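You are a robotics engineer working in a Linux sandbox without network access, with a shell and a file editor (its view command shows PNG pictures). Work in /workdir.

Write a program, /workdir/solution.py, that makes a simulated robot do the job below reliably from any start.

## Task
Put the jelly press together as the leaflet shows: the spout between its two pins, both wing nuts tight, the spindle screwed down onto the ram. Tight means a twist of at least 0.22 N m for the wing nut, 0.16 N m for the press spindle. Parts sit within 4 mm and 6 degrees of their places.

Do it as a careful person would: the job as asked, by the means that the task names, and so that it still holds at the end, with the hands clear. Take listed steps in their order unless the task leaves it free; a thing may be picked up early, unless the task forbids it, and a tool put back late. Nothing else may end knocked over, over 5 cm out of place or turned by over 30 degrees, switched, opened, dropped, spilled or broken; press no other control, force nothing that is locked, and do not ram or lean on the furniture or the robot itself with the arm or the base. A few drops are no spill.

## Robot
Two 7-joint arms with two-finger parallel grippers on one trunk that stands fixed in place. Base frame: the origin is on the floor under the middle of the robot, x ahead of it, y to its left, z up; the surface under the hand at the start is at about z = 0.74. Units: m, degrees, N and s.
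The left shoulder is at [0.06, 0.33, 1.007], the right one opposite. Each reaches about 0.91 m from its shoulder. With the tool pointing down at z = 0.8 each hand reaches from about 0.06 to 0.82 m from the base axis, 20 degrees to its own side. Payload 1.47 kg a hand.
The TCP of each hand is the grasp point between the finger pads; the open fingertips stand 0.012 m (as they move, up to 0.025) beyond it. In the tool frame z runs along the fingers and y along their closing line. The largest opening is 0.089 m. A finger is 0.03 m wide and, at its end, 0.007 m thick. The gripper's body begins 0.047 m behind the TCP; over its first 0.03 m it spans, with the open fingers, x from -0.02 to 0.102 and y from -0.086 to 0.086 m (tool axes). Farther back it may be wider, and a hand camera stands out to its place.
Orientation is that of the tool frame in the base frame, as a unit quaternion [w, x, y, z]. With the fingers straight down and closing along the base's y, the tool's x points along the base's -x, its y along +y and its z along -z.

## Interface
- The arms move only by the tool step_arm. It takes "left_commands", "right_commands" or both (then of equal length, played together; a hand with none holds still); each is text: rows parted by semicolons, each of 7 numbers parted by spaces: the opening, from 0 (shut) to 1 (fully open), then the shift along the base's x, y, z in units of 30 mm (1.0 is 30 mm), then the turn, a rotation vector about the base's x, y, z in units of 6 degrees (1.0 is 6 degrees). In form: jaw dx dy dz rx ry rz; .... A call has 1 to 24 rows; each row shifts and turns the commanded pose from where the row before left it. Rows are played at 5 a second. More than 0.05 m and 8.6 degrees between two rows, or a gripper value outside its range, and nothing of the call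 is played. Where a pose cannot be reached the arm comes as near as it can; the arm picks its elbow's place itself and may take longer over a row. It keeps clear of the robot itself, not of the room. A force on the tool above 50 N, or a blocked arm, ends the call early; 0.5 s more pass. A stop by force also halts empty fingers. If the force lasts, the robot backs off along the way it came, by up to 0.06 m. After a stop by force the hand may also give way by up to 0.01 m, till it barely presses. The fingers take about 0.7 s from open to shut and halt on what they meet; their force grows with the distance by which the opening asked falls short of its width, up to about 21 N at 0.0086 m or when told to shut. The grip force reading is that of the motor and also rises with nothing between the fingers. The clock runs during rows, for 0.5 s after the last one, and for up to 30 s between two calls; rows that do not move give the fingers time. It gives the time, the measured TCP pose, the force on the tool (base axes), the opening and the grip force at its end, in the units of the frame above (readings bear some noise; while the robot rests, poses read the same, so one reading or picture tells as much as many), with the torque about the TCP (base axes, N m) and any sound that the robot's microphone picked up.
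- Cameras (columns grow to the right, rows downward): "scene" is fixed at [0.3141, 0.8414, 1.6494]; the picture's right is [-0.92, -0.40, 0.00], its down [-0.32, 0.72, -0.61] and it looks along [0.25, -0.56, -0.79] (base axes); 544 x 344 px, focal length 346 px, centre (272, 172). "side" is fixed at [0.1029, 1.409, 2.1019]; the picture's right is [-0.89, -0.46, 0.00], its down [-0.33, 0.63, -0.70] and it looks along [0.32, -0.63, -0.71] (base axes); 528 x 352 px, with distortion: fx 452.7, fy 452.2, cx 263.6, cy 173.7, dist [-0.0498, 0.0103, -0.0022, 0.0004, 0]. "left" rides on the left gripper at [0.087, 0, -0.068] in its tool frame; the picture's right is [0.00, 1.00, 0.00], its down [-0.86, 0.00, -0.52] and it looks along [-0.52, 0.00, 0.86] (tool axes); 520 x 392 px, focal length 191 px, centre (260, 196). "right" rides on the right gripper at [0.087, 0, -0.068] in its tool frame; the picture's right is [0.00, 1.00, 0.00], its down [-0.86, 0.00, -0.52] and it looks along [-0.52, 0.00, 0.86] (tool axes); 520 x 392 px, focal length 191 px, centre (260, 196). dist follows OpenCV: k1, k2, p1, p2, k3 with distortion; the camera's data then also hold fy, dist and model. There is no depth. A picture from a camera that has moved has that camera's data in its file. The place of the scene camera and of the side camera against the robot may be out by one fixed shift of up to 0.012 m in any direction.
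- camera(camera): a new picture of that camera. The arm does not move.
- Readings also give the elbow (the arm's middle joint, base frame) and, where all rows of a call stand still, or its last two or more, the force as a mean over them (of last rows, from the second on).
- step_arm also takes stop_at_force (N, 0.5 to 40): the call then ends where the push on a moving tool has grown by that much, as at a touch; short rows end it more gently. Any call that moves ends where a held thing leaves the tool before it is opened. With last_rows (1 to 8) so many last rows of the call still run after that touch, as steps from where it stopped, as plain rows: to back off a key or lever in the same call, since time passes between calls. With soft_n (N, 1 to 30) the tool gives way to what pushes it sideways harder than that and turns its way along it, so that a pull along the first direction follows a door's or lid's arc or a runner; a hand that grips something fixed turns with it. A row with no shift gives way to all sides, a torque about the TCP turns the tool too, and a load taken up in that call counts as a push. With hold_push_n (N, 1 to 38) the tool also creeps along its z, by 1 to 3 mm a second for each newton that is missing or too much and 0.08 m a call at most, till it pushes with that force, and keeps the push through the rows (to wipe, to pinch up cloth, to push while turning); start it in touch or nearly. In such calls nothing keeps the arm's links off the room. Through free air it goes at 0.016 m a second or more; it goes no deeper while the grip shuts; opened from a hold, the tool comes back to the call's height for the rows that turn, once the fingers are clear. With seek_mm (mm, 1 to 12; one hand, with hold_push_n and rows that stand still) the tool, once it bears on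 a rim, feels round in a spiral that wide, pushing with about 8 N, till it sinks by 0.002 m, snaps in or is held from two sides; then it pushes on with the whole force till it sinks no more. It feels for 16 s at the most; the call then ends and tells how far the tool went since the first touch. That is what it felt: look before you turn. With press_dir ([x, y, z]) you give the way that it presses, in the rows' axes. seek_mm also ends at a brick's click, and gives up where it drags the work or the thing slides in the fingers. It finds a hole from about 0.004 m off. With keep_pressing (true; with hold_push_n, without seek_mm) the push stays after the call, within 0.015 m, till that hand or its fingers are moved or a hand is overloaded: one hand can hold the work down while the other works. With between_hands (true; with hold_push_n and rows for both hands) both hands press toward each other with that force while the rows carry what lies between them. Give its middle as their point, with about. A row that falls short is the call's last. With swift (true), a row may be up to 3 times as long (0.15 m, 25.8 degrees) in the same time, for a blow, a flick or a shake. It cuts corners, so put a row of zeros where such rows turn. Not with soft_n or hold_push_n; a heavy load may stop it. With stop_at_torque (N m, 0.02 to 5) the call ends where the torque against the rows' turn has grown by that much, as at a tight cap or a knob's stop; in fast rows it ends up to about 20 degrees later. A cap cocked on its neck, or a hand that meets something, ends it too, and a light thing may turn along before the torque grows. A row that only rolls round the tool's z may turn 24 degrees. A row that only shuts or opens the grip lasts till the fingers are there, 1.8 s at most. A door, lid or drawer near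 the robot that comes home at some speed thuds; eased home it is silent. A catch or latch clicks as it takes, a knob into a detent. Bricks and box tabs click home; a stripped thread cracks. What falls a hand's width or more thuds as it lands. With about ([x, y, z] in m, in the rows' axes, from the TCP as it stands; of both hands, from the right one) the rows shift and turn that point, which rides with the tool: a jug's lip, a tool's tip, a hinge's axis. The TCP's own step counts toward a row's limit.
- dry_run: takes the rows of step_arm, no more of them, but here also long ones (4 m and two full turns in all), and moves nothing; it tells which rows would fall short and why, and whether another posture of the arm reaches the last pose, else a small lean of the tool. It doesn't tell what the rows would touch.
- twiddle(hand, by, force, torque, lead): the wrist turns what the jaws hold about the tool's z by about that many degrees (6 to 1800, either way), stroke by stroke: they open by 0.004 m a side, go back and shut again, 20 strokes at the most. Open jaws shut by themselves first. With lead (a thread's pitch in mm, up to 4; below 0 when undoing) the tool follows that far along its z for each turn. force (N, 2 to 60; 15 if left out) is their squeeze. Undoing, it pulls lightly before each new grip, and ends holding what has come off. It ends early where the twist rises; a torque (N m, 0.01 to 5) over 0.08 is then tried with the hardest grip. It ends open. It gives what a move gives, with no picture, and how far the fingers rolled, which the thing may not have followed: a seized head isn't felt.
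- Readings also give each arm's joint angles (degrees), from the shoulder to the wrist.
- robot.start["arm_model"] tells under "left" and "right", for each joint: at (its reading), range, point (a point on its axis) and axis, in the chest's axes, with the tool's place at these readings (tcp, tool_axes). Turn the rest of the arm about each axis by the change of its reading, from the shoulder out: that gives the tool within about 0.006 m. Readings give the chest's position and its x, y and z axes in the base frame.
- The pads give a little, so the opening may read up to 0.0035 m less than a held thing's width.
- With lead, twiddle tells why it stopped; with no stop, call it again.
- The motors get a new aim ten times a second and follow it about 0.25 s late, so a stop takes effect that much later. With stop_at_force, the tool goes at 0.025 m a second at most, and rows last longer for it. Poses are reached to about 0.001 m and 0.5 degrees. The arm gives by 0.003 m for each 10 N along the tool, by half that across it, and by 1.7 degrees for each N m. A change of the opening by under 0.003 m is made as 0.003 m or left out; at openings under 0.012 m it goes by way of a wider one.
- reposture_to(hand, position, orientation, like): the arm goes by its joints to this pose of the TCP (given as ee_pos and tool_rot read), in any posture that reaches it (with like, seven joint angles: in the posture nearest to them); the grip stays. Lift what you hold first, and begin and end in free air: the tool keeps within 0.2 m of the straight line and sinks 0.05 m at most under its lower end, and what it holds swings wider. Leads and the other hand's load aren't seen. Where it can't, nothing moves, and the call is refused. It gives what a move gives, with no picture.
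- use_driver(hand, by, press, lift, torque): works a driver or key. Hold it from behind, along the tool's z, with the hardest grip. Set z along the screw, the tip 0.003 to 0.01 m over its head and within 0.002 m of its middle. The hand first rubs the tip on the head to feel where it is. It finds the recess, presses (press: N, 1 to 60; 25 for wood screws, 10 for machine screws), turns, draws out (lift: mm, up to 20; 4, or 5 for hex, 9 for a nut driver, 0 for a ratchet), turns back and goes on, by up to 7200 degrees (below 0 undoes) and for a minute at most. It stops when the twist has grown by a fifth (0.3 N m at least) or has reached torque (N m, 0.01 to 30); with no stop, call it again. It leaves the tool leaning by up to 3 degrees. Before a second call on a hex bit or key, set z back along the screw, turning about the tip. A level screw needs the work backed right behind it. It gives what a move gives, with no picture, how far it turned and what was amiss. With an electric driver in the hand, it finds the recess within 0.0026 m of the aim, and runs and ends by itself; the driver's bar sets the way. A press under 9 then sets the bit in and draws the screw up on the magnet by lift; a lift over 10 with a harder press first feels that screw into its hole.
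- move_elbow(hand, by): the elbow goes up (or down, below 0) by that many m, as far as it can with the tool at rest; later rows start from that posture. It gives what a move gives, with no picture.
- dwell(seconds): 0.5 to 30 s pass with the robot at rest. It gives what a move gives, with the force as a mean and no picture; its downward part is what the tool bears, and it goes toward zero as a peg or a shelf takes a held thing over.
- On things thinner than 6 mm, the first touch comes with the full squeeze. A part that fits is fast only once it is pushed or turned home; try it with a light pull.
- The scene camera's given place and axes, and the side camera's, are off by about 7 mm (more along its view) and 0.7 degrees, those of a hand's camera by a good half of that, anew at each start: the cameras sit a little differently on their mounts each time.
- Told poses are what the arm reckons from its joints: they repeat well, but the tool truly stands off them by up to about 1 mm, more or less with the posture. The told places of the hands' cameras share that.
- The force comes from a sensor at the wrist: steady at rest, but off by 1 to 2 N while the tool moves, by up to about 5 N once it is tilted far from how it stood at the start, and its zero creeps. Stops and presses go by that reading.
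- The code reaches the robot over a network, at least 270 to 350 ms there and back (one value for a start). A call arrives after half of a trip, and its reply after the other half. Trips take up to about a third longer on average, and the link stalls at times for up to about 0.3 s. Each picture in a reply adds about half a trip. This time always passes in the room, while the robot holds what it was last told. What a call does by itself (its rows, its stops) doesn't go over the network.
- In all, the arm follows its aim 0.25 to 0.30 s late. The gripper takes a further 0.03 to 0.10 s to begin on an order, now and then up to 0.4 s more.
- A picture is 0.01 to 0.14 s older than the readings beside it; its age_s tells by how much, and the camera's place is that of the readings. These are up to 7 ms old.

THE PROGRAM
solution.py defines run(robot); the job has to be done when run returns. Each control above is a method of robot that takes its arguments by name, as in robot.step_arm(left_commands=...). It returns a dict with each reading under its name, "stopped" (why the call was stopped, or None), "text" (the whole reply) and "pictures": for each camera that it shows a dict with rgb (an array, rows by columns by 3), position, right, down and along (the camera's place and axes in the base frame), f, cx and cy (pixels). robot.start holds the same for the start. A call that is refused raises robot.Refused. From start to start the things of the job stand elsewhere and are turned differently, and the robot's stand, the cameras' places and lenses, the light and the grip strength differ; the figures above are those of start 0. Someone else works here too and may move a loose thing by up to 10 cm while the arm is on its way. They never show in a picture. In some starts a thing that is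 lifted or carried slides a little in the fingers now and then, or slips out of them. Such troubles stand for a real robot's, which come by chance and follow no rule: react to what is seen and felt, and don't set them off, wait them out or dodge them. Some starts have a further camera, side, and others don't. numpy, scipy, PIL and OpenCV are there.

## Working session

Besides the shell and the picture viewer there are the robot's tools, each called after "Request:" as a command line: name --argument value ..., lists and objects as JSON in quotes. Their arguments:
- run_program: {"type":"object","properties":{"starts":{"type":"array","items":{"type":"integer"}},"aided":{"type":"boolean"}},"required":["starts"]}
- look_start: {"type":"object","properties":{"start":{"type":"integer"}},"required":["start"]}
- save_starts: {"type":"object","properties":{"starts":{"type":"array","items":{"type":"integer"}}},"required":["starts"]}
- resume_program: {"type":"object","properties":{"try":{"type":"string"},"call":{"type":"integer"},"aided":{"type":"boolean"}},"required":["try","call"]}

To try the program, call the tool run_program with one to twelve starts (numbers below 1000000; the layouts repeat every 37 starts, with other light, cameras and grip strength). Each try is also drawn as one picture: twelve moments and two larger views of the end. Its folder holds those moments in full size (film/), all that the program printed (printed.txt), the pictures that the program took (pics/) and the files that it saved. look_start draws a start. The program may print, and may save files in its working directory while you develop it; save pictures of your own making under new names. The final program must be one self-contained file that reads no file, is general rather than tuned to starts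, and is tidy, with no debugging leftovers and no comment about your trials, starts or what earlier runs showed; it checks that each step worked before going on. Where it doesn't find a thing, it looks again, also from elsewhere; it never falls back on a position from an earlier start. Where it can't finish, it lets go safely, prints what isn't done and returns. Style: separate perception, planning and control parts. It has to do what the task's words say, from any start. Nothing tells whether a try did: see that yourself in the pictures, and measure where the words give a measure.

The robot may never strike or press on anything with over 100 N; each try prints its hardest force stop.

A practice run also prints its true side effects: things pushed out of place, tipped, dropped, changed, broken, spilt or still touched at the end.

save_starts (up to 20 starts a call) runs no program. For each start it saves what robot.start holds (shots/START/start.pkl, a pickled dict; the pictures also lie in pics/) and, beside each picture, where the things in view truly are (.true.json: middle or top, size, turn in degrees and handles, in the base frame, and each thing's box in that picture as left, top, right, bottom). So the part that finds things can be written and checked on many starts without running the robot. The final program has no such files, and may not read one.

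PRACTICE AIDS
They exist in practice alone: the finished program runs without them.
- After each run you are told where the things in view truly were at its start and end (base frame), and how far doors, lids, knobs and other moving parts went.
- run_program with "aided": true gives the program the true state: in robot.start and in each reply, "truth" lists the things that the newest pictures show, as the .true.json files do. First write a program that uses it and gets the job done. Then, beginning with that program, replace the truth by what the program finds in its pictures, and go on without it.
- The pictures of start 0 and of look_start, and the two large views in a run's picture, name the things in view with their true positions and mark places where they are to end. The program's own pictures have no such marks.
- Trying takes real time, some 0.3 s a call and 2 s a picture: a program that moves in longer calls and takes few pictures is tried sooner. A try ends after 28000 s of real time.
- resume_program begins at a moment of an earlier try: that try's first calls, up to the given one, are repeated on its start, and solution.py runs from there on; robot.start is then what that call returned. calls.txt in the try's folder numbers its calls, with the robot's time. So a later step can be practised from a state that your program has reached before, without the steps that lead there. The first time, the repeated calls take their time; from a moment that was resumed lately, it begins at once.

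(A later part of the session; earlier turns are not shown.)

```bash
cd /workdir && cat src/a_geometry.py src/b_parts.py src/c_fit.py
```

```text
"""Assemble the jelly press in the order of its leaflet.

The file has five parts: geometry (poses and part models), perception (finding the parts in
pictures), planning (reach, clearance, choice of grips), control (arm motions and touches) and
the job itself. Lengths are in metres and angles in radians unless a name says otherwise.
"""
import copy
import heapq
import itertools
from collections import namedtuple
from functools import cached_property, lru_cache

import cv2
import numpy as np
from scipy import ndimage
from scipy.linalg import block_diag
from scipy.spatial import ConvexHull, cKDTree

# =============================================================================================
# Geometry
# =============================================================================================

MM = 0.001
DEG = np.pi / 180
TABLE = 0.74
X, Y, Z = np.eye(3)
HANDS = ("left", "right")


def norm(v):
    return np.linalg.norm(v, axis=-1)


def unit(v):
    v = np.asarray(v, float)
    return v / np.maximum(norm(v), 1e-12)[..., None]


def wrap(angle, period=2 * np.pi):
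    return (angle + period / 2) % period - period / 2


def heading(angle):
    return np.array([np.cos(angle), np.sin(angle), 0.0])


def azimuth(v):
    return np.arctan2(v[1], v[0])


def turn(vector):
    """The pose that turns by a rotation vector."""
    pose = np.eye(4)
    pose[:3, :3] = cv2.Rodrigues(np.asarray(vector, float))[0]
    return pose


def turn_vector(pose):
    r = pose[:3, :3]
    axis = np.array([r[2, 1] - r[1, 2], r[0, 2] - r[2, 0], r[1, 0] - r[0, 1]]) / 2
    sine, cosine = norm(axis), (np.trace(r) - 1) / 2
    if sine < 1e-3 and cosine < 0:
        return cv2.Rodrigues(np.ascontiguousarray(r))[0].ravel()
    return axis * (np.arctan2(sine, cosine) / sine if sine > 1e-9 else 1.0)


def shift(x=0.0, y=0.0, z=0.0):
    pose = np.eye(4)
    pose[:3, 3] = x, y, z
    return pose


def place(x, y, z, yaw=0.0):
    return shift(x, y, z) @ turn(Z * yaw)


def inverse(pose):
    out = np.eye(4)
    out[:3, :3] = pose[:3, :3].T
    out[:3, 3] = -pose[:3, :3].T @ pose[:3, 3]
    return out


def carry(pose, points):
    return np.asarray(points) @ pose[:3, :3].T + pose[:3, 3]


def origin(pose):
    return pose[:3, 3]


def yaw_of(pose):
    return azimuth(pose[:3, 0])


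def tilt_of(pose):
    return np.arccos(np.clip(pose[2, 2], -1, 1))


def turned_about(point, vector):
    """The motion that turns by a rotation vector about a point."""
    return shift(*point) @ turn(vector) @ shift(*-np.asarray(point))


def apart(first, second):
    """The distance and the angle between two poses."""
    return norm(origin(first) - origin(second)), norm(turn_vector(inverse(first) @ second))


def raised(pose, height):
    return shift(z=height) @ pose


def polygon(apothem, sides, first_side=0.0):
    angles = first_side + (np.arange(sides) - 0.5) * 2 * np.pi / sides
    return apothem / np.cos(np.pi / sides) * np.c_[np.cos(angles), np.sin(angles)]


def prism(outline, low, high):
    """Corners of an upright prism; this and the next three helpers take millimetres."""
    return MM * np.array([(x, y, z) for z in (low, high) for x, y in outline], float)


def box(xs, ys, zs):
    return MM * np.array(list(itertools.product(xs, ys, zs)), float)


def lathe(*profile, sides=24, at=(0, 0)):
    """Corners of a round body given as (radius, height) pairs."""
    rim = polygon(2 / (1 + 1 / np.cos(np.pi / sides)), sides)
    return MM * np.array([(*(r * p + at), z) for r, z in profile for p in rim])


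def wall(inner, outer, low, high):
    """The convex pieces of a wall between two closed outlines."""
    return [prism([inner[i - 1], inner[i], outer[i], outer[i - 1]], low, high)
            for i in range(len(inner))]


def repeated(solids, count):
    return [carry(turn(Z * 2 * np.pi * i / count), s) for i in range(count) for s in solids]


Edges = namedtuple("Edges", "points along first second sharp")
Faces = namedtuple("Faces", "points normals")


class Shape:
    """A rigid body made of convex solids, with points sampled on its edges and faces."""

    def __init__(self, solids, spacing=4 * MM):
        self.solids, self.spacing = solids, spacing
        self.corners = np.vstack(solids)
        self.low, self.high = self.corners.min(0), self.corners.max(0)
        self.middle = (self.low + self.high) / 2
        self.radius = norm(self.corners - self.middle).max()
        self.hulls = [ConvexHull(s) for s in solids]
        planes = [np.unique(h.equations.round(6), axis=0) for h in self.hulls]
        self.planes = np.vstack(planes)
        self.first_plane = np.cumsum([0] + [len(p) for p in planes[:-1]])

    @cached_property
    def edges(self):
        rows = []
        for hull in self.hulls:
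            for i, neighbours in enumerate(hull.neighbors):
                for j in neighbours[neighbours > i]:
                    first, second = hull.equations[[i, j], :3]
                    if first @ second > 0.9995:
                        continue
                    a, b = hull.points[np.intersect1d(hull.simplices[i], hull.simplices[j])]
                    count = max(1, round(norm(b - a) / self.spacing))
                    rows += [(a + (b - a) * (k + 0.5) / count, unit(b - a), first, second)
                             for k in range(count)]
        points, along, first, second = np.array(rows).transpose(1, 0, 2)
        around = [np.cos(a) * unit(first + second) + np.sin(a) * unit(first - second)
                  for a in np.linspace(0.1, 6.4, 12, endpoint=False)]
        buried = sum(self.distance(points + 0.3 * MM * way) < 0 for way in around)
        own = sum((np.sum(way * first, 1) < 0) & (np.sum(way * second, 1) < 0) for way in around)
        real = (buried <= own) | (buried < 5) | ((buried > 7) & (buried < 11))
        sharp = np.sum(first * second, 1) < 0.78
        return Edges(*(column[real] for column in (points, along, first, second, sharp)))

    @cached_property
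    def faces(self):
        corners = np.vstack([h.points[h.simplices] for h in self.hulls])
        normals = np.vstack([h.equations[:, :3] for h in self.hulls])
        area = norm(np.cross(corners[:, 1] - corners[:, 0], corners[:, 2] - corners[:, 0])) / 2
        count = int(area.sum() / (1.25 * self.spacing) ** 2) + 1
        face = np.searchsorted(np.cumsum(area), (np.arange(count) + 0.5) * area.sum() / count)
        chance = np.random.default_rng(0)
        points = np.einsum("ni,nij->nj", chance.dirichlet(np.ones(3), count), corners[face])
        outer = chance.permutation(
            np.flatnonzero(self.distance(points + 0.3 * MM * normals[face]) > 0))
        return Faces(points[outer], normals[face][outer])

    @cached_property
    def cloud(self):
        return np.vstack([self.faces.points, self.edges.points, self.corners])

    def distance(self, points):
        """A lower bound of each point's distance from the body; negative inside it."""
        heights = points @ self.planes[:, :3].T + self.planes[:, 3]
        return np.maximum.reduceat(heights, self.first_plane, axis=1).min(1)

    def gap(self, points, enough):
        """The least distance of any of the points, or enough if all are farther."""
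        near = points[np.all((points > self.low - enough) & (points < self.high + enough), 1)]
        return min(enough, self.distance(near).min()) if len(near) else enough

    def entry(self, starts, ends, grow=-0.3 * MM):
        """The share of each way, from start to end, after which it enters the body; else 1."""
        planes = self.planes.astype(np.float32)
        start = (starts @ planes[:, :3].T + planes[:, 3] - grow).astype(np.float32)
        rate = (ends - starts).astype(np.float32) @ planes[:, :3].T
        crossing = -start / np.where(np.abs(rate) < 1e-9, 1e-9, rate)
        enter = np.maximum.reduceat(np.where(rate <= -1e-9, crossing, 0), self.first_plane, axis=1)
        leave = np.minimum.reduceat(np.where(rate > -1e-9, crossing, 1), self.first_plane, axis=1)
        return np.where(np.maximum(enter, 0) < np.minimum(leave, 1), enter, 1).min(1).clip(0)

    def outline(self, eye):
        """Indices of the edge points that show as lines from the eye."""
        edges = self.edges
        sight = eye - edges.points
        first, second = (np.sum(n * sight, 1) > 0 for n in (edges.first, edges.second))
        index = np.flatnonzero((first != second) | (first & edges.sharp))
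        return index[self.entry(eye, edges.points[index]) == 1]


# Part models. Each has its origin in the middle of its foot, and z up as it is assembled.

POST = 112 * MM           # from the stand's middle to each post, along its x
PLATE = 32 * MM           # height of the stand's plate
POST_TOP = 160 * MM       # height of the shoulders that bear the yoke
STUD_TOP = 190 * MM
SOCKET = 56 * MM          # from the ring's middle to each socket's middle
NINTH = 40 * DEG


def bored(inner, outer, low, high, at=(0, 0), sides=12):
    return wall(polygon(inner, sides) + at, polygon(outer, sides) + at, low, high)


def stand_solids():
    ear = [(x, y * side) for x, y in ((90, 24), (122, 24), (132, 20), (136, 10))
           for side in (1, -1)]
    half = [prism(ear, 20, 32), lathe((7.5, 32), (7.5, 160), at=(112, 0), sides=16),
            lathe((3.8, 160), (3.8, 190), at=(112, 0), sides=12)]
    half += [lathe((3, 32), (3, 38.5), (1.2, 43), at=at, sides=10)
             for at in ((24.2, -95.4), (62.5, 74))]
    return [lathe((104, 20), (104, 32), sides=40)] + half + [s * (-1, 1, 1) for s in half]


def pan_solids():
    def arc(radius):
        gap = np.arcsin(15.7 / radius)
        return radius * np.array([heading(a)[:2] for a in np.linspace(gap, 2 * np.pi - gap, 35)])

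    spout = [np.vstack([box((86.6, 92), ys, (4, 19.6)), box((122,), ys, (4, 8))])
             for ys in ((15.7, 18.8), (-15.7, -18.8))]
    floor = [prism(arc(92.1), 0, 4), box((80, 122), (-18.8, 18.8), (0, 4))]
    boss = np.vstack([prism(polygon(43.3, 9), 4, 9), prism(polygon(40.3, 9), 12, 12)])
    return wall(arc(88), arc(92.1), 4, 19.4)[1:] + spout + floor + [boss]


def ring_solids():
    slope = np.tan(NINTH / 2)

    def band(inner, outer, height):
        return prism([(r, r * slope * side) for r in (inner, outer) for side in (1, -1)], 0, height)

    webs = [prism([(r, side * y) for r in (49.8, 62.2) for y in (15.75, r * slope)], 4, 18)
            for side in (1, -1)]
    return repeated([band(44, 49.8, 18), band(49.8, 62.2, 4), band(62.2, 68, 18)] + webs, 9)


def stave_solids():
    return [box((-15.3, 15.3), (-5.9, 5.9), (0, 77.3)),
            np.vstack([box((-13.5, 13.5), (-3, 3), (77.3, 93)),
                       box((-11.8, 11.8), (-1.3, 1.3), (95.4,))])]


def yoke_solids():
    def edge(*xs):
        return [(x, np.interp(x, (20, 128), (17.4, 10.7))) for x in xs]

    def across(*xs):
        return prism([(x, y * side) for x, y in edge(*xs) for side in (1, -1)], 0, 16)

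    half = [across(8, 20, 106), across(118, 127.5), box((-8, 8), (8, 17.4), (0, 16))]
    half += [prism([(x, y * side) for x, w in edge(106, 118) for y in (6, w)], 0, 16)
             for side in (1, -1)]
    return repeated(half + bored(4.9, 8.6, 0, 16, (112, 0)), 2) + bored(6, 13.3, 0, 22, sides=16)


def nut_solids():
    rings = ((3.7, 0), (3.7, 12.2), (9, 0), (7.2, 12.2))
    hub = [MM * np.array([(*polygon(r, 12)[j], z) for r, z in rings for j in (i - 1, i)])
           for i in range(12)]
    wing = [(r, y, z) for r, z in ((6.4, 2.2), (20.6, 9.2), (22.5, 20.8), (14.2, 22.2), (6, 11))
            for y in (-1.7, 1.7)]
    return hub + repeated([MM * np.array(wing)], 2)


def spindle_solids():
    lobe = [(0, 0), (18.3, -10.6), (25.9, -3.1), (25.9, 3.1), (18.3, 10.6)]
    return [lathe((5.8, 0), (5.8, 60), sides=12)] + repeated([prism(lobe, 60, 74.6)], 6)


def rack_solids():
    xs = (-70, -57, -43, -7, 7, 43, 57, 70)
    ys = (-75, -62.6, -29.4, -16.6, 16.6, 29.4, 62.6, 75)
    bars = [box(xs[i:i + 2], (-75, 75), (0, 22)) for i in (0, 2, 4, 6)]
    webs = [box(xs[i:i + 2], ys[j:j + 2], (0, 22)) for i in (1, 3, 5) for j in (0, 2, 4, 6)]
    return bars + webs + [box((-69, 69), (-74, 74), (0, 8))]


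def board_solids():
    block = [box((70, 88.5), (-25, 25), (8, 35)), box((101.5, 120), (-25, 25), (8, 35)),
             box((88.5, 101.5), (6.5, 25), (8, 35)), box((88.5, 101.5), (-25, -6.5), (8, 35)),
             box((88.5, 101.5), (-6.5, 6.5), (8, 11))]
    return block + [box((-125, 125), (-35.8, 35.8), (0, 8)), box((-4.7, 59.7), (-3.7, 3.7), (8, 16))]


SHAPES = {
    "stand": Shape(stand_solids()),
    "pan": Shape(pan_solids()),
    "ring": Shape(ring_solids(), 3 * MM),
    "stave": Shape(stave_solids(), 2.5 * MM),
    "hoop": Shape(wall(polygon(60, 9), polygon(64.3, 9), 0, 15.8), 3 * MM),
    "ram": Shape([lathe((47.5, 0), (47.5, 15.2), sides=32), lathe((15.6, 15.2), (15.6, 95.8))]),
    "yoke": Shape(yoke_solids(), 3 * MM),
    "washer": Shape(bored(4, 10.9, 0, 3.6, sides=16), 1.5 * MM),
    "nut": Shape(nut_solids(), 1.5 * MM),
    "spindle": Shape(spindle_solids(), 2.5 * MM),
    "rack": Shape(rack_solids()),
    "board": Shape(board_solids()),
}

# The gripper, in the tool frame.

WIDEST = 0.089
DOWN = np.diag([-1.0, 1.0, -1.0, 1.0])


def finger_length(opening):
    """How far the fingertips stand beyond the TCP."""
    return np.sqrt(0.055 ** 2 - (opening / 2 - 0.009) ** 2) - 0.0299


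@lru_cache(maxsize=None)
def gripper_shape(millimetres):
    pad, tip = millimetres / 2, finger_length(millimetres * MM) / MM
    finger = [box((-15, 15), (pad, pad + 7), (tip - 8, tip)),
              box((-15, 15), (pad, pad + 12.5), (tip - 46, tip - 7)),
              MM * np.array([(x, pad + y, tip - z) for x in (-14, 14) for y, z in
                             ((4, 40), (13, 40), (26, 52), (42, 60), (42, 70), (4, 66))]),
              MM * np.array([(x, y, z) for x in (-14, 14) for y, z in
                             ((pad + 3, tip - 46), (12, -76), (50, -85), (pad + 42, tip - 68))])]
    body = [np.vstack([box((-22, 27), (-52, 52), (-46,)), box((-26, 32), (-54, 54), (-66,))]),
            np.vstack([box((-26, 32), (-54, 54), (-66,)), box((-38, 38), (-54, 54), (-150,))]),
            lathe((41, -250), (41, -150), sides=12), box((-59, -30), (-17, 17), (-124, -79)),
            box((72, 110), (-16, 16), (-101, -63)),
            np.vstack([box((30, 40), (-9, 9), (-135, -105)), box((80,), (-9, 9), (-100, -75))])]
    return Shape(finger + [s * (1, -1, 1) for s in finger] + body)


def gripper(opening):
    return gripper_shape(round(opening / MM))


def open_fingertips():
    """The ends of the open fingers, as closely as they show in a picture."""
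    pad, tip = WIDEST / 2 / MM + 0.3, finger_length(WIDEST) / MM
    finger = np.vstack([box((-14.7, 14.7), (pad, pad + thickness), (tip - back,))
                        for back, thickness in ((1.3, 7), (40, 9.2))])
    return Shape([finger, finger * (1, -1, 1)], 2 * MM)


def tool_pose(point, yaw, lean=np.zeros(3)):
    """A tool that points down with its camera facing yaw, then leans by a rotation vector."""
< truncated lines 382-415 >
....
PALETTE = {
    "table": (0.0, 0.25, 0.0, -0.07, 0.018, -0.01, -0.22, 0.04),
    "green": (-0.55, 0.45, -0.29, 0.35, 0.11, -0.22, -0.29, 0.05),
    "white": (0.33, 0.22, -0.04, -0.07, 0.025, -0.27, -0.19, 0.045),
    "grey": (-0.6, 0.55, -0.09, 0.02, 0.04, -0.375, -0.04, 0.06),
    "black": (-1.8, 0.45, -0.09, 0.0, 0.035, -0.38, 0.0, 0.05),
    "oak": (-0.8, 0.48, 0.12, -0.12, 0.036, -0.025, -0.27, 0.056),
    "walnut": (-0.9, 0.42, 0.17, -0.13, 0.04, -0.2, -0.2, 0.06),
    "red": (-1.2, 0.53, 0.13, -0.515, 0.1, -0.14, -0.18, 0.08),
}


class Thing:
    """A part in the room: its kind, its model and where it is believed to be."""

    def __init__(self, kind, pose, shape=None):
        self.kind, self.pose = kind, pose
        self.shape = shape or SHAPES[kind]
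        self.fitted = False

    @property
    def middle(self):
        return carry(self.pose, self.shape.middle)

    @property
    def cloud(self):
        return carry(self.pose, self.shape.cloud)

    def moved(self, pose):
        return Thing(self.kind, pose, self.shape)

    def entry(self, starts, ends, grow=-0.3 * MM):
        """The share of each way, from start to end, after which it enters the thing; else 1."""
        starts = np.broadcast_to(starts, ends.shape)
        ways, offsets = ends - starts, self.middle - starts
        along = np.clip(np.sum(ways * offsets, 1) / np.sum(ways * ways, 1), 0, 1)
        near = norm(ways * along[:, None] - offsets) < self.shape.radius + abs(grow)
        shares = np.ones(len(ends))
        if near.any():
            back = inverse(self.pose)
            shares[near] = self.shape.entry(carry(back, starts[near]), carry(back, ends[near]), grow)
        return shares


def ground_under(things, points, top=TABLE + 0.06):
    """The height of what lies under each point, from a given height down."""
    ends = points * (1, 1, 0) + TABLE * Z
    shares = [thing.entry(ends + (top - TABLE) * Z, ends, 0) for thing in things]
    return top + (TABLE - top) * np.min([np.ones(len(points))] + shares, 0)


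class Lens:
    """How a hand's camera truly sits against its told place."""

    def __init__(self):
        self.error, self.hands = np.eye(4), {}


class View:
    """One picture from a hand's camera."""

    def __init__(self, picture, lens, opening):
        self.rgb = np.asarray(picture["rgb"], np.float32) / 255
        self.lens, self.opening = lens, opening
        self.focal = picture["f"]
        self.centre = np.array([picture["cx"], picture["cy"]]) - 0.5
        self.told = np.eye(4)
        self.told[:3] = np.array([picture[k] for k in ("right", "down", "along", "position")]).T
        left, _, right = np.linalg.svd(self.told[:3, :3])
        self.told[:3, :3] = left @ right

    @property
    def tool(self):
        return self.told @ inverse(CAMERA_ON_TOOL)

    @property
    def pose(self):
        return self.told @ self.lens.error

    @property
    def eye(self):
        return origin(self.pose)

    def project(self, points):
        """Pixel places and depths of points."""
        local = carry(inverse(self.pose), points)
        depth = np.maximum(local[..., 2], 1e-3)
        return self.centre + self.focal * local[..., :2] / depth[..., None], depth

    def slopes(self, points):
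        """How the pixel places of points change as these move: one 2 x 3 matrix for each."""
        pixels, depth = self.project(points)
        axes = self.pose[:3, :3].T
        return ((self.focal * axes[:2] - (pixels - self.centre)[..., None] * axes[2])
                / depth[:, None, None])

    def at_height(self, pixels, z):
        """Where the rays through pixels meet a level plane."""
        flat = (np.asarray(pixels, float) - self.centre) / self.focal
        rays = np.concatenate([flat, np.ones_like(flat[..., :1])], -1) @ self.pose[:3, :3].T
        return self.eye + rays * ((z - self.eye[2]) / np.minimum(rays[..., 2], -1e-3))[..., None]

    def sample(self, image, pixels, how=cv2.INTER_LINEAR):
        grid = np.asarray(pixels, np.float32)
        flat = grid.reshape(-1, 2)
        padded = np.zeros((-(-len(flat) // 512) * 512 + 512, 2), np.float32)
        padded[:len(flat)] = flat
        values = cv2.remap(image, padded.reshape(-1, 512, 2), None, how,
                           borderMode=cv2.BORDER_REPLICATE)
        return values.reshape(-1, *image.shape[2:])[:len(flat)].reshape(
            grid.shape[:-1] + image.shape[2:])

    def silhouette(self, solids, pose):
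        mask = np.zeros(self.rgb.shape[:2], np.uint8)
        pixels, depth = self.project(carry(pose, np.vstack(solids)))
        pixels = np.c_[(pixels * 8).round(), depth > 0.01].astype(np.int32)
        for corners in np.split(pixels, np.cumsum([len(s) for s in solids[:-1]])):
            corners = corners[corners[:, 2] > 0, :2]
            if len(corners) > 2:
                cv2.fillConvexPoly(mask, cv2.convexHull(corners), 1, shift=3)
        return mask

    def covered(self, things, margin=1):
        """The pixels that things cover, with a margin in pixels."""
        mask = np.zeros(self.rgb.shape[:2], np.uint8)
        for thing in things:
            mask |= self.silhouette(thing.shape.solids, thing.pose)
        return cv2.dilate(mask, np.ones((2 * margin + 1,) * 2, np.uint8))

    @property
    def hand(self):
        """The pixels that the camera's own gripper covers."""
        shape = gripper(self.opening)
        if shape not in self.lens.hands:
            mask = self.silhouette(shape.solids[:9], self.tool)
            self.lens.hands[shape] = cv2.dilate(mask, np.ones((9, 9), np.uint8))
        return self.lens.hands[shape]

    @cached_property
    def tones(self):
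        """Each pixel's brightness, redness and yellowness, as logarithms, against the table's."""
        red, green, blue = np.log(cv2.GaussianBlur(self.rgb, (3, 3), 0.6) + 0.03).transpose(2, 0, 1)
        tones = np.dstack([(red + green + blue) / 3, red - green, green - blue])
        some = tones[::3, ::3][self.hand[::3, ::3] == 0]
        table = np.array([-0.5, 0.09, 0.41])
        for spread in ((0.6, 0.13, 0.17), (0.5, 0.07, 0.1), (0.5, 0.05, 0.08)):
            alike = some[norm((some - table) / spread) < 1]
            if len(alike) > 100:
                table = np.median(alike, 0)
        return (tones - table).astype(np.float32)

    @cached_property
    def paints(self):
        """For each paint, how likely each pixel is to show it; a speck is unlike its surround."""
        light, red, yellow = self.tones.transpose(2, 0, 1)
        noise = 1 + 0.5 * np.minimum(light, 0) ** 2
        odds = {}
        for name, (mean, spread, *lines) in PALETTE.items():
            square = ((light - mean) / spread) ** 2
            for tone, (at, slope, width) in zip((red, yellow), (lines[:3], lines[3:])):
                square += ((tone - at - slope * light) / (width * noise)) ** 2
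            odds[name] = (1 + square / 8) ** -5.5 / (spread * lines[2] * lines[5] * noise ** 2)
        total = sum(odds.values()) + 2
        paints = {name: (value / total).astype(np.float32) for name, value in odds.items()}
        surround = cv2.medianBlur((self.rgb * 255).astype(np.uint8), 41) / np.float32(255)
        contrast = np.log((cv2.GaussianBlur(self.rgb, (3, 3), 0.6) + 0.1) / (surround + 0.1))
        paints["speck"] = 1 - np.exp(-np.sum(contrast ** 2, -1) / np.float32(0.12))
        return paints

    def imagined(self, tool):
        """The same camera at another pose of the tool, to tell what it would show."""
        other = copy.copy(self)
        other.told = tool @ CAMERA_ON_TOOL
        return other

    def shows(self, points, others=()):
        """Which points lie in the picture, clear of the gripper and of other things."""
        pixels, depth = self.project(points)
        limit = np.array(self.rgb.shape[1::-1]) - 5
        seen = (depth > 0.03) & np.all((pixels > 4) & (pixels < limit), -1)
        seen &= self.sample(self.hand, pixels, cv2.INTER_NEAREST) == 0
        for other in others:
            seen[seen] = other.entry(self.eye, points[seen]) == 1
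        return seen


def visible_edges(view, thing, others):
    """Indices of the thing's edge points that should show in the view."""
    index = thing.shape.outline(carry(inverse(thing.pose), view.eye))
    points = carry(thing.pose, thing.shape.edges.points[index])
    return index[view.shows(points, [o for o in others if o is not thing])]


def edge_normals(view, thing, index):
    """Edge points in the room, their pixel places, picture normals and the normals' slopes."""
    points = carry(thing.pose, thing.shape.edges.points[index])
    slopes = view.slopes(points)
    tangent = np.einsum("nij,nj->ni", slopes, thing.shape.edges.along[index] @ thing.pose[:3, :3].T)
    normal = unit(tangent[:, ::-1] * (1, -1))
    return points, view.project(points)[0], normal, np.einsum("ni,nij->nj", normal, slopes)


def find_edges(view, pixels, normal, reach):
    """Offset and contrast of the likeliest picture edge across each expected one."""
    steps = np.arange(-np.ceil(2 * reach) - 2, np.ceil(2 * reach) + 2.1, 0.5)
    line = pixels[:, None] + steps[:, None] * normal[:, None]
    side = (normal[:, ::-1] * (1, -1))[:, None]
    colours = sum(view.sample(view.rgb, line + k * side, cv2.INTER_CUBIC) for k in (-1, 0, 1)) / 3
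    light = 0.15 + (colours[:, 3:] + colours[:, :-3]).mean(-1) / 2
    contrast = norm(colours[:, 3:] - colours[:, :-3])
    steps = steps[:-3] + 0.75
    before, here, after = contrast[:, :-2], contrast[:, 1:-1], contrast[:, 2:]
    relative = here / light[:, 1:-1]
    merit = np.where((here >= before) & (here > after),
                     relative / (relative + 0.4) * np.exp(-0.5 * (steps[1:-1] / reach) ** 2), 0)
    best = np.arange(len(pixels)), merit.argmax(1)
    bend = np.minimum((before - 2 * here + after)[best], -1e-6)
    offset = steps[1:-1][best[1]] + np.clip(0.25 * (before - after)[best] / bend, -0.25, 0.25)
    return offset, np.where(merit[best] > 0, relative[best], 0)


def aim_lens(views):
    """Shift the lens of some pictures with open jaws till the fingers show where they are."""
    view, fingers = views[0], Thing("fingers", views[0].tool, open_fingertips())
    light = np.percentile([each.rgb.mean(-1) for each in views], 75, 0)
    light = np.clip(3 * light / np.median(light) - 1, 0, 1).astype(np.float32)
    edges = fingers.shape.edges
    first, second = (np.sum(normals * (origin(CAMERA_ON_TOOL) - edges.points), 1) > 0
                     for normals in (edges.first, edges.second))
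    rim = np.flatnonzero((first != second) & (edges.points[:, 2] > -0.02))
    for step, count, blur in ((3, 6, 4), (1, 3, 1.5), (0.3, 3, 1), (0.1, 3, 1)):
        shifts = box(*[step * np.arange(-count, count + 1)] * 3)
        points, _, normal, _ = edge_normals(view, fingers, rim)
        pixels = view.project(points - shifts[:, None] @ view.pose[:3, :3].T)[0]
        outer, inner = (view.sample(cv2.GaussianBlur(light, (0, 0), blur), pixels + side * normal)
                        for side in (blur, -blur))
        view.lens.error = view.lens.error @ shift(*shifts[np.abs(outer - inner).sum(1).argmax()])
    view.lens.hands.clear()


def twist_rows(slopes, points, centre):
    return np.hstack([slopes, np.cross(points - centre, slopes)])


def twisted(pose, step, centre):
    return shift(*step[:3]) @ turned_about(centre, step[3:]) @ pose


def fit(things, spreads, views, others=(), reaches=(4, 2.8, 2, 1.4, 1, 1), lenses=(), focus=None):
    """Move things, and any given lenses, until their edges lie on those in the pictures.

    Each round looks for edges within one of the reaches, in pixels. Edges near a given focus
    count most.
    """
    spread = block_diag(*spreads, *[MOUNT_SPREAD] * len(lenses))
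    total, shown = np.zeros(len(spread)), {}
    for count, reach in enumerate(reaches):
        matrix, vector = np.zeros((len(spread),) * 2), np.zeros(len(spread))
        for (i, thing), view in itertools.product(enumerate(things), views):
            if count % 3 == 0:
                shown[i, view] = visible_edges(view, thing, {*things, *others})
            if len(shown[i, view]) < 4:
                continue
            points, pixels, normal, slopes = edge_normals(view, thing, shown[i, view])
            offset, contrast = find_edges(view, pixels, normal, reach)
            weight = (contrast ** 2 / (contrast ** 2 + 0.05)
                      / (1 + (offset / (0.6 * reach)) ** 2) ** 2 / reach ** 2)
            if focus is not None:
                weight *= 0.05 + np.exp(-(norm(points - focus) / 0.04) ** 2)
            rows = np.zeros((len(points), len(spread)))
            rows[:, 6 * i:6 * i + 6] = twist_rows(slopes, points, thing.middle)
            if view.lens in lenses:
                k = 6 * (len(things) + lenses.index(view.lens))
                rows[:, k:k + 6] = -twist_rows(slopes @ view.pose[:3, :3],
                                               carry(inverse(view.pose), points), 0)
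            matrix += rows.T @ (rows * weight[:, None])
            vector += rows.T @ (offset * weight)
        step = np.linalg.solve(spread.T @ matrix @ spread + np.eye(len(spread)),
                               spread.T @ vector - total)
        total += step
        moves = (spread @ step).reshape(-1, 6)
        for thing, move in zip(things, moves):
            thing.pose = twisted(thing.pose, move, thing.middle)
        for lens, move in zip(lenses, moves[len(things):]):
            lens.error = lens.error @ twisted(np.eye(4), move, np.zeros(3))


def hinge(thing, point, vector):
    """The shift and turn of a thing's middle as it turns a little about a point."""
    return np.r_[np.cross(vector, thing.middle - point), vector]


def play_in_hand(thing, tool):
    """How a held thing may be off: it slides down; a wide one also sags and skews on the pads."""
    pads, axes = carry(tool, 0.018 * Z), tool[:3, :3].T
    sag = np.cross(thing.middle - pads, -Z) * 1.5 * DEG / 0.06
    skew = DEG * (1.0 if thing.shape.radius > 0.06 else 0.05)
    return np.array([np.r_[Z * MM, 0, 0, 0], hinge(thing, pads, sag),
                     np.r_[axes[0] * (0.1 * MM + 0.05 * skew), 0, 0, 0],
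                     np.r_[axes[1] * (0.05 * MM + 0.02 * skew), 0, 0, 0],
                     hinge(thing, pads, axes[1] * skew), hinge(thing, pads, axes[2] * skew)]).T


def edge_support(thing, views, others=()):
    """The share of the thing's expected edges that the pictures confirm, and their number."""
    marks = [np.zeros(0)]
    for view in views:
        index = visible_edges(view, thing, others)
        if len(index):
            _, pixels, normal, _ = edge_normals(view, thing, index)
            offset, contrast = find_edges(view, pixels, normal, 1.0)
            marks.append(contrast ** 2 / (contrast ** 2 + 0.03) * np.exp(-(offset / 1.0) ** 2))
    marks = np.concatenate(marks)
    return marks.sum() / (len(marks) + 5), len(marks)
```

```bash
cd /workdir && sed -n 1,40p src/c_fit.py; cat src/d_map.py src/e_search.py src/e_world.py
```

```text
# =============================================================================================
# Perception: pictures, and fitting part models to their edges
# =============================================================================================

CAMERA_ON_TOOL = np.array([[0.0, -0.8560, -0.5170, 0.0866],
                           [1.0, 0.0, 0.0, 0.0],
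                           [0.0, -0.5170, 0.8560, -0.0674],
                           [0.0, 0.0, 0.0, 1.0]])

# How a pose may be off: each column is one likely shift and turn, in the base's axes.
FLAT = np.diag([0.02, 0.02, 0, 0, 0, 0.3])
ROUND = np.diag([0.02, 0.02, 0, 0, 0, 0])
LOOSE = np.diag([0.02, 0.02, 0.01, 0.2, 0.2, 0.3])
UPWARD = np.diag([0, 0, MM, 0, 0, 0])

# How a camera may be off, in its own axes, once its picture of the fingers is right.
MOUNT_SPREAD = np.diag([0.5 * MM, 0.5 * MM, 1.5 * MM] + [0.4 * DEG] * 3)
MOUNT_SPREAD[:3, 3:] = np.cross(carry(inverse(CAMERA_ON_TOOL), 0.005 * Z), 0.4 * DEG * np.eye(3)).T

# How each paint looks against the table: the mean and spread of its brightness; then for redness
# and for yellowness the value at the table's brightness, its slope with brightness, its spread.
PALETTE = {
    "table": (0.0, 0.25, 0.0, -0.07, 0.018, -0.01, -0.22, 0.04),
    "green": (-0.55, 0.45, -0.29, 0.35, 0.11, -0.22, -0.29, 0.05),
    "white": (0.33, 0.22, -0.04, -0.07, 0.025, -0.27, -0.19, 0.045),
    "grey": (-0.6, 0.55, -0.09, 0.02, 0.04, -0.375, -0.04, 0.06),
    "black": (-1.8, 0.45, -0.09, 0.0, 0.035, -0.38, 0.0, 0.05),
    "oak": (-0.8, 0.48, 0.12, -0.12, 0.036, -0.025, -0.27, 0.056),
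    "walnut": (-0.9, 0.42, 0.17, -0.13, 0.04, -0.2, -0.2, 0.06),
    "red": (-1.2, 0.53, 0.13, -0.515, 0.1, -0.14, -0.18, 0.08),
}


class Thing:
    """A part in the room: its kind, its model and where it is believed to be."""

    def __init__(self, kind, pose, shape=None):
        self.kind, self.pose = kind, pose


# =============================================================================================
# Perception: the table, and what stands on it besides the parts
# =============================================================================================


def grid(low, high, cell, z=TABLE):
    """Points of a level grid; the first index runs along x and the second along y."""
    xs, ys = (np.arange(a, b, cell) for a, b in zip(low[:2], high[:2]))
    return np.stack(np.broadcast_arrays(xs[:, None], ys, z), -1)


def depth_inside(outline, points):
    """How far points lie inside a convex outline; negative outside it."""
    sides = ConvexHull(outline).equations
    return -(np.asarray(points)[..., :2] @ sides[:, :2].T + sides[:, 2]).max(-1)


def grown(outline, margin):
    around = np.reshape(outline, (-1, 1, 2)) + polygon(margin, 8)
    return cv2.convexHull(around.reshape(-1, 2).astype(np.float32))[:, 0]


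def table_outline(views):
    """The rectangle round the largest level patch that has the table's colour."""
    cells = grid((-0.3, -1.3), (1.3, 1.3), 0.01)
    votes, seen = np.zeros((2, *cells.shape[:2]))
    for view in views:
        pixels, distance = view.project(cells)[0], norm(cells - view.eye)
        glare = view.sample(view.rgb, pixels).min(-1) > 0.93
        weight = (view.shows(cells) & ~glare & (distance < 1.1)) / distance ** 2
        votes += weight * (view.sample(view.paints["table"], pixels) > 0.5)
        seen += weight
    patch = ndimage.binary_opening(votes > 0.45 * seen, np.ones((3, 3)))
    labels, count = ndimage.label(ndimage.binary_dilation(patch, iterations=3))
    if not count:
        return None
    largest = patch & (labels == np.bincount(labels[patch]).argmax())
    return cv2.boxPoints(cv2.minAreaRect(cells[largest][:, :2].astype(np.float32)))


def find_clutter(views, things, *regions, cell=0.01):
    """Convex things round whatever hides the table from every side and is no known thing."""
    cells = grid(regions[-1].min(0), regions[-1].max(0), cell)
    bare = [(view.paints["table"] > 0.5).astype(np.float32) for view in views]
    known = [view.covered(things, 2) for view in views]

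    def see_through(points):
        clear, blocked = np.zeros((2, *points.shape[:-1]))
        for view, table, mask in zip(views, bare, known):
            pixels = view.project(points)[0]
            counts = (view.shows(points) & (norm(points - view.eye) < 0.8)
                      & (view.sample(view.rgb, pixels).min(-1) < 0.93))
            table = view.sample(table, pixels) > 0.5
            clear += counts & table
            blocked += counts & ~table & (view.sample(mask, pixels, cv2.INTER_NEAREST) == 0)
        return clear, blocked

    clear, blocked = see_through(cells)
    footprint = (blocked >= 2) & (clear <= 0.15 * blocked)
    footprint &= np.all([depth_inside(region, cells) > cell for region in regions], 0)
    footprint = ndimage.binary_opening(footprint, np.ones((2, 2)))
    labels, count = ndimage.label(footprint, np.ones((3, 3)))
    room = ndimage.distance_transform_edt(footprint) * cell
    clutter = []
    for patch in (labels == k + 1 for k in range(count)):
        heights = np.arange(0, min(0.3, 6 * room[patch].max()), cell)
        columns = cells[patch][:, None] + heights[:, None] * Z
        clear, blocked = see_through(columns)
        solid = columns[np.minimum.accumulate((clear <= 0.15 * blocked), axis=1)]
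        corners = (solid[:, None] + box((-6, 6), (-6, 6), (0, 10))).reshape(-1, 3)
        shape = Shape([corners[ConvexHull(corners).vertices]], 6 * MM)
        clutter.append(Thing("clutter", np.eye(4), shape))
    return clutter


# =============================================================================================
# Perception: searching for parts
# =============================================================================================

# How many there are of a kind; its paints; how many turns about its z leave it the same (0 if it
# is round); the turns in which it rests on a flat top; the least merit at which it is believed.
Kind = namedtuple("Kind", "count paints symmetry rests least")
UPRIGHT = np.zeros(3)
KINDS = {
    "stand": Kind(1, ("green",), 1, (UPRIGHT,), 0.25),
    "yoke": Kind(1, ("green",), 2, (UPRIGHT,), 0.25),
    "ring": Kind(1, ("grey", "black"), 9, (UPRIGHT,), 0.25),
    "rack": Kind(1, ("walnut",), 2, (UPRIGHT,), 0.25),
    "board": Kind(1, ("walnut",), 1, (UPRIGHT,), 0.25),
    "hoop": Kind(1, ("red",), 9, (UPRIGHT,), 0.25),
    "pan": Kind(1, ("white",), 1, (UPRIGHT,), 0.17),
    "stave": Kind(9, ("oak",), 2, (UPRIGHT, X * 90 * DEG, Y * 90 * DEG), 0.37),
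    "ram": Kind(1, ("walnut", "oak"), 0, (UPRIGHT, X * 111 * DEG), 0.25),
    "spindle": Kind(1, ("black", "grey"), 6, (X * 90 * DEG,), 0.25),
    "washer": Kind(2, ("white", "grey"), 0, (UPRIGHT,), 0.45),
    "nut": Kind(2, ("speck",), 2, (UPRIGHT, X * 98 * DEG), 0.47),
}
SUPPORTS = ("rack", "board")
SPINDLE_SEAT = shift(95 * MM, 0, 11 * MM)     # in the frame of the board


def resting(shape, vector):
    """The pose in which a turned body rests on z = 0 with its middle over the origin."""
    pose = turn(vector)
    x, y, _ = carry(pose, shape.middle)
    return shift(-x, -y, -carry(pose, shape.corners)[:, 2].min()) @ pose if norm(vector) else pose


def painted(view, kind):
    return sum(view.paints[name] for name in KINDS[kind].paints)


def best_views(views, point, count):
    showing = [view for view in views if view.shows(point + 0.02 * np.array([X, Y, -X, -Y])).any()]
    return sorted(showing, key=lambda view: norm(view.eye - point))[:count]


def evidence(views, images, masks, cells, levels, cell):
    """For a stack of level grids, the mean over the views of what they show at each cell."""
    sums = np.zeros((levels, *cells.shape[:2], 2), np.float32)
    for view, image, mask in zip(views, images, masks):
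        pair = np.dstack([image, np.ones_like(image)]) * (mask == 0)[..., None]
        weight = (view.project(cells)[1] > 0.05) * (0.4 / norm(cells - view.eye)) ** 2
        weight = np.repeat(weight[..., None], 2, -1).astype(np.float32)
        lens = np.array([[view.focal, 0, view.centre[0]], [0, view.focal, view.centre[1]],
                         [0, 0, 1]]) @ view.pose[:3, :3].T
        for level in range(levels):
            plane = np.c_[cell * Y, cell * X, cells[0, 0] + level * cell * Z - view.eye]
            sums[level] += weight * cv2.warpPerspective(
                pair, lens @ plane, cells.shape[1::-1],
                flags=cv2.INTER_LINEAR | cv2.WARP_INVERSE_MAP)
    return sums[..., 0] / (sums[..., 1] + 0.3)


def probes_of(thing, cell):
    """Points just inside a thing's edges, which count for it, and beside it, which count against."""
    shape = thing.shape
    outward = unit(shape.edges.first + shape.edges.second)
    inner, outer = (shape.edges.points + k * outward for k in (-0.6 * cell, 1.6 * cell))
    inner = carry(thing.pose, inner[shape.distance(inner) < 0.3 * MM])
    outer = carry(thing.pose, outer[shape.distance(outer) > cell])
    outer = outer[thing.entry(outer + 0.2 * Z, outer - 0.2 * Z) == 1]
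    count = int(np.clip(shape.radius / MM * 1.5, 50, 200))
    inner, outer = (p[np.linspace(0, len(p) - 1, count).astype(int)] for p in (inner, outer))
    return np.vstack([inner, outer]), np.repeat([1, -0.7], count).astype(np.float32) / count


def likely_poses(kind, views, known, region):
    """Poses within a convex region at which the kind's paints fill its model, best first."""
    shape, (count, paints, symmetry, rests, _) = SHAPES[kind], KINDS[kind]
    cell = 4 * MM if shape.radius > 0.03 else 2.5 * MM
    cells = grid(region.min(0) - shape.radius - 0.04, region.max(0) + shape.radius + 0.04, cell)
    masked = [thing for thing in known if thing.kind not in SUPPORTS or "walnut" in paints]
    top = 0.02 + max(carry(resting(shape, vector), shape.corners)[:, 2].max() for vector in rests)
    images = [np.maximum(painted(view, kind), 0.3 - 0.3 * view.paints["table"])
              if kind != "nut" else painted(view, kind) for view in views]
    volume = evidence(views, images, [view.covered(masked) | view.hand for view in views],
                      cells, int(top / cell) + 2, cell)
    inside = depth_inside(region, cells) > 0
    nearest = ndimage.distance_transform_edt((volume.max(0) < 0.35) | ~inside) * cell
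    hollow = max(shape.distance(shape.middle[None])[0], 0)
    middles = np.argwhere(inside & (nearest < hollow + 3 * cell))
    if not len(middles):
        return []
    feet = cells[tuple(middles.T)]
    feet[:, 2] = ground_under(known, feet)
    strides = np.array(volume.strides)[[1, 2, 0]] // volume.itemsize
    starts = np.c_[middles, np.round((feet[:, 2] - TABLE) / cell)].astype(int) @ strides
    found = []
    for vector in rests:
        rest = resting(shape, vector)
        probes, weights = probes_of(Thing(kind, rest), cell)
        period = 2 * np.pi / (1 if norm(vector) else symmetry or np.inf)
        steps = max(1, int(np.ceil(period / min(20 * DEG, 1.6 * cell / shape.radius))))
        for k in range(steps):
            spin = turn(Z * period * k / steps)
            spots = np.round(carry(spin, probes) / cell).astype(int)
            spots[:, 2] = np.clip(spots[:, 2], 0, len(volume) - 1)
            scores = volume.take(starts[:, None] + spots @ strides, mode="clip") @ weights
            for _ in range(count + 6):
                i = scores.argmax()
                if scores[i] < 0.08:
                    break
                found.append((scores[i], shift(*feet[i]) @ spin @ rest))
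                scores[np.abs(middles - middles[i]).max(1) * cell < 0.016] = 0
    return [pose for _, pose in sorted(found, key=lambda pair: -pair[0])]


def paint_share(thing, views, others):
    """The share of the thing's expected surface that shows its paints."""
    faces, normals = (column[:300] for column in thing.shape.faces)
    points, normals = carry(thing.pose, faces), normals @ thing.pose[:3, :3].T
    marks = [np.zeros(3)]
    for view in views:
        front = points[np.sum(unit(view.eye - points) * normals, 1) > 0.3]
        shown = front[view.shows(front, [other for other in others if other is not thing])]
        marks.append(view.sample(painted(view, thing.kind), view.project(shown)[0]))
    return np.concatenate(marks).mean()


def merit(thing, views, others):
    return edge_support(thing, views, others)[0] * np.sqrt(paint_share(thing, views, others))


def freedom(thing):
    """How a loose thing may be moved in a fit."""
    lying = tilt_of(thing.pose) > 5 * DEG
    if lying and thing.kind == "stave":
        return LOOSE
    spread = FLAT if KINDS[thing.kind].symmetry or lying else ROUND
    return spread + UPWARD * (thing.pose[2, 3] > TABLE + MM)


def overlap(first, second):
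    if norm(first.middle - second.middle) > first.shape.radius + second.shape.radius:
        return False
    points = carry(inverse(second.pose) @ first.pose, first.shape.faces.points[:60])
    near = -0.5 * MM if second.kind in SUPPORTS else 1.5 * MM
    return np.mean(second.shape.distance(points) < near) > 0.25


def polish(thing, views, others):
    """Refit a thing from nearby poses for as long as that helps; tell its merit."""
    symmetry, extent = KINDS[thing.kind].symmetry, norm(thing.shape.corners[:, :2]).max()
    slide, swing = min(0.012, extent / 4), min(0.012 / extent, 15 * DEG)
    moves = [shift(*way * slide) for way in (X, -X, Y, -Y)]
    if thing.shape.high[0] > 2 * thing.shape.high[1]:
        moves += [shift(2.2 * slide), shift(-2.2 * slide)]
    moves += [turn(Z * angle) for angle in (swing, -swing, np.pi)[:(0, 3, 2)[min(symmetry, 2)]]]
    views, others = best_views(views, thing.middle, 6), [o for o in others if o is not thing]
    best, tried = -1, [np.eye(4)]
    for _ in range(4):
        rivals = [thing.moved(thing.pose @ move) for move in tried]
        for rival in rivals:
            fit([rival], [freedom(rival)], views, others, (2.8, 2, 1.4, 1, 1))
        merits = [merit(rival, views, others) for rival in rivals]
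        if max(merits) < best + 0.01:
            break
        best, thing.pose, tried = max(merits), rivals[np.argmax(merits)].pose, moves
    return best


def search(kind, views, known, region, wanted):
    """The likeliest further things of a kind, each fitted to the pictures, with their merits."""
    shape, least, found = SHAPES[kind], KINDS[kind].least, []
    poses = [board.pose @ SPINDLE_SEAT @ turn(Z * k * 30 * DEG) for board in known for k in (0, 1)
             if (board.kind, kind) == ("board", "spindle")]
    poses += likely_poses(kind, views, known, region)
    distinct = (9 if KINDS[kind].symmetry == 9 else 25) * DEG
    while poses and len(found) < wanted + (10 if shape.radius < 0.03 else 4):
        middle = carry(poses[0], shape.middle)
        near = [norm(carry(pose, shape.middle) - middle) < 0.02 for pose in poses]
        rivals = []
        for pose in itertools.compress(poses, near):
            if len(rivals) < 5 and all(apart(pose, other.pose)[1] > distinct for other in rivals):
                rivals.append(Thing(kind, pose))
        close = best_views(views, middle, 6)
        others = known + [thing for thing, value in found if value > least]
        for thing in rivals:
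            fit([thing], [freedom(thing)], close, others)
        merits = [merit(thing, close, others) for thing in rivals]
        best, value = rivals[np.argmax(merits)], max(merits)
        if 0.5 * least < value < 0.55:
            value = polish(best, close, others)
        poses = [pose for pose, gone in zip(poses, near)
                 if not gone and not (value > least and overlap(Thing(kind, pose), best))]
        if not any(overlap(best, other) for other in others):
            found.append((best, value))
        if sum(value > least + 0.1 for _, value in found) >= wanted:
            break
    return sorted(found, key=lambda pair: -pair[1])


# =============================================================================================
# Perception: what is believed about the room
# =============================================================================================

LARGE = ("stand", "yoke", "ring", "rack", "board", "hoop", "pan")
SMALL = ("washer", "nut")


class World:
    """The table and the things on it."""

    def __init__(self):
        self.things, self.outline = [], None

    def every(self, kind):
        return [thing for thing in self.things if thing.kind == kind]

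    def loose(self, kind):
        return [thing for thing in self.every(kind) if not thing.fitted]

    def fitted(self, kind):
        return [thing for thing in self.every(kind) if thing.fitted]

    def besides(self, *things):
        return [thing for thing in self.things if thing not in things]

    def missing(self, kind):
        return KINDS[kind].count - len(self.every(kind))

    def chart(self, views, lenses):
        """Find the table and the things in a first survey, and calibrate the lenses on them."""
        region = grown(self.outline, 0.02)
        for lens in lenses:
            aim_lens([view for view in views if view.lens is lens])
        self.find(LARGE, views, region, 0.7)
        fit(self.things, [FLAT] * len(self.things), views, (), (4, 3, 3, 2, 2, 1.4), lenses)
        self.things = [thing for thing in self.things
                       if polish(thing, views, self.things) > KINDS[thing.kind].least]
        for kinds in (LARGE, ("stave", "ram", "spindle")):
            self.find(kinds, views, region)
            fit(self.things, [freedom(thing) for thing in self.things], views, (),
                (2, 2, 1.4, 1.4, 1, 1), lenses)
        self.things += find_clutter(views, self.things, self.outline)
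        for board in self.every("board"):
            self.find(("washer",), views, grown(board.cloud[:, :2], 0.01))

    def find(self, kinds, views, region, leniency=1.0):
        """Search a region for the missing things of some kinds."""
        for kind in filter(self.missing, kinds):
            known = [thing for thing in self.things if thing.kind != "clutter"
                     or (kind in SMALL and thing.shape.high[2] > TABLE + 0.05)]
            found = search(kind, views, known, region, self.missing(kind))
            note("found", kind, [(round(v, 2), t.middle.round(3), round(tilt_of(t.pose) / DEG)) for t, v in found[:self.missing(kind) + 1]])
            self.things += [thing for thing, value in found[:self.missing(kind)]
                            if value > leniency * KINDS[kind].least]

    def take_stock(self, views, region, kinds):
        """From new pictures, forget what has left a region and look there for what is missing."""
        for thing in list(self.things):
            if thing.fitted or depth_inside(region, thing.middle) < 0:
                continue
            if thing.kind == "clutter":
                gone = thing.shape.radius < 0.1
            else:
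                gone = (self.in_sight(thing, views)
                        and polish(thing, views, self.things) < 0.8 * KINDS[thing.kind].least)
            if gone:
                note("gone", thing.kind, thing.middle)
                self.things.remove(thing)
        self.find([kind for kind in KINDS if kind in kinds or kind not in SMALL], views, region)
        self.things += find_clutter(views, self.things, self.outline, region)

    def in_sight(self, thing, views):
        """Whether the pictures would show enough of a thing to tell that it is there."""
        points = carry(thing.pose, thing.shape.faces.points[:60])
        return any(norm(view.eye - thing.middle) < 0.5
                   and view.shows(points, self.besides(thing)).mean() > 0.55 for view in views)

    def refit(self, thing, view, spread, starts, focus=None):
        """The best fit to one picture that is found from some poses, and its merit."""
        others, fits = self.besides(thing), []
        widest = np.clip(3 * MM * view.focal / norm(view.eye - thing.middle), 2.5, 6)
        for start in starts:
            trial, value = thing.moved(start), -1
            for _ in range(4):
                rival = trial.moved(trial.pose)
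                fit([rival], [spread], [view], others, [*np.geomspace(widest, 1, 6), 1], focus=focus)
                gain = merit(rival, [view], others) - value
                if gain < 0.02:
                    break
                trial, value = rival, value + gain
            fits.append((trial.pose, value))
        return max(fits, key=lambda pair: pair[1])

    def confirm(self, thing, view, spread=None, focus=None):
        """Refit a thing to a new picture, if that bears it out; far only on clear evidence."""
        spread, others = freedom(thing) if spread is None else spread, self.besides(thing)
        steady = thing.moved(thing.pose)
        fit([steady], [spread * 0.025], [view], others, (1.4, 1.4, 1, 1), focus=focus)
        pose, value = steady.pose, merit(steady, [view], others)
        far, more = self.refit(thing, view, spread, [thing.pose], focus)
        note("confirm", thing.kind, round(value, 2), (steady.middle - thing.middle) / MM, round(more, 2), (thing.moved(far).middle - thing.middle) / MM, turn_vector(far @ inverse(thing.pose)) / DEG)
        if more > value + 0.04:
            pose, value = far, more
        if value < 0.6 * KINDS[thing.kind].least:
            return not self.in_sight(thing, [view])
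        thing.pose = pose
        return True

    def check_in_hand(self, thing, view):
        """Refit a held thing; far only if the picture clearly shows that it has slid."""
        others, play = self.besides(thing), play_in_hand(thing, view.tool)

        def support(trial):
            return edge_support(trial, [view], others)[0]

        sags = np.arange(-1, 3.1, 0.5) if norm(play[3:, 1]) > 0.5 * DEG else [0]
        trials = [thing.moved(raised(twisted(thing.pose, sag * play[:, 1], thing.middle), -drop))
                  for drop in np.arange(-2, 15, 1.5) * MM for sag in sags]
        steady, trials = thing.moved(thing.pose), sorted(trials, key=support)[-3:]
        fit([steady], [play * 0.3], [view], others, (2, 1.4, 1, 1))
        for trial in trials:
            fit([trial], [play], [view], others, (4, 2.8, 2, 1.4, 1, 1))
        slid = max(trials, key=support)
        best = slid if support(slid) > support(steady) + 0.04 else steady
        note("inhand", thing.kind, round(support(steady), 2), round(support(slid), 2), ((best.middle - thing.middle) @ view.tool[:3, :3] / MM).round(1), (turn_vector(best.pose @ inverse(thing.pose)) @ view.tool[:3, :3] / DEG).round(1), "MOVED" * int(apart(best.pose, thing.pose)[0] > 1.5 * MM))
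        thing.pose = best.pose
```

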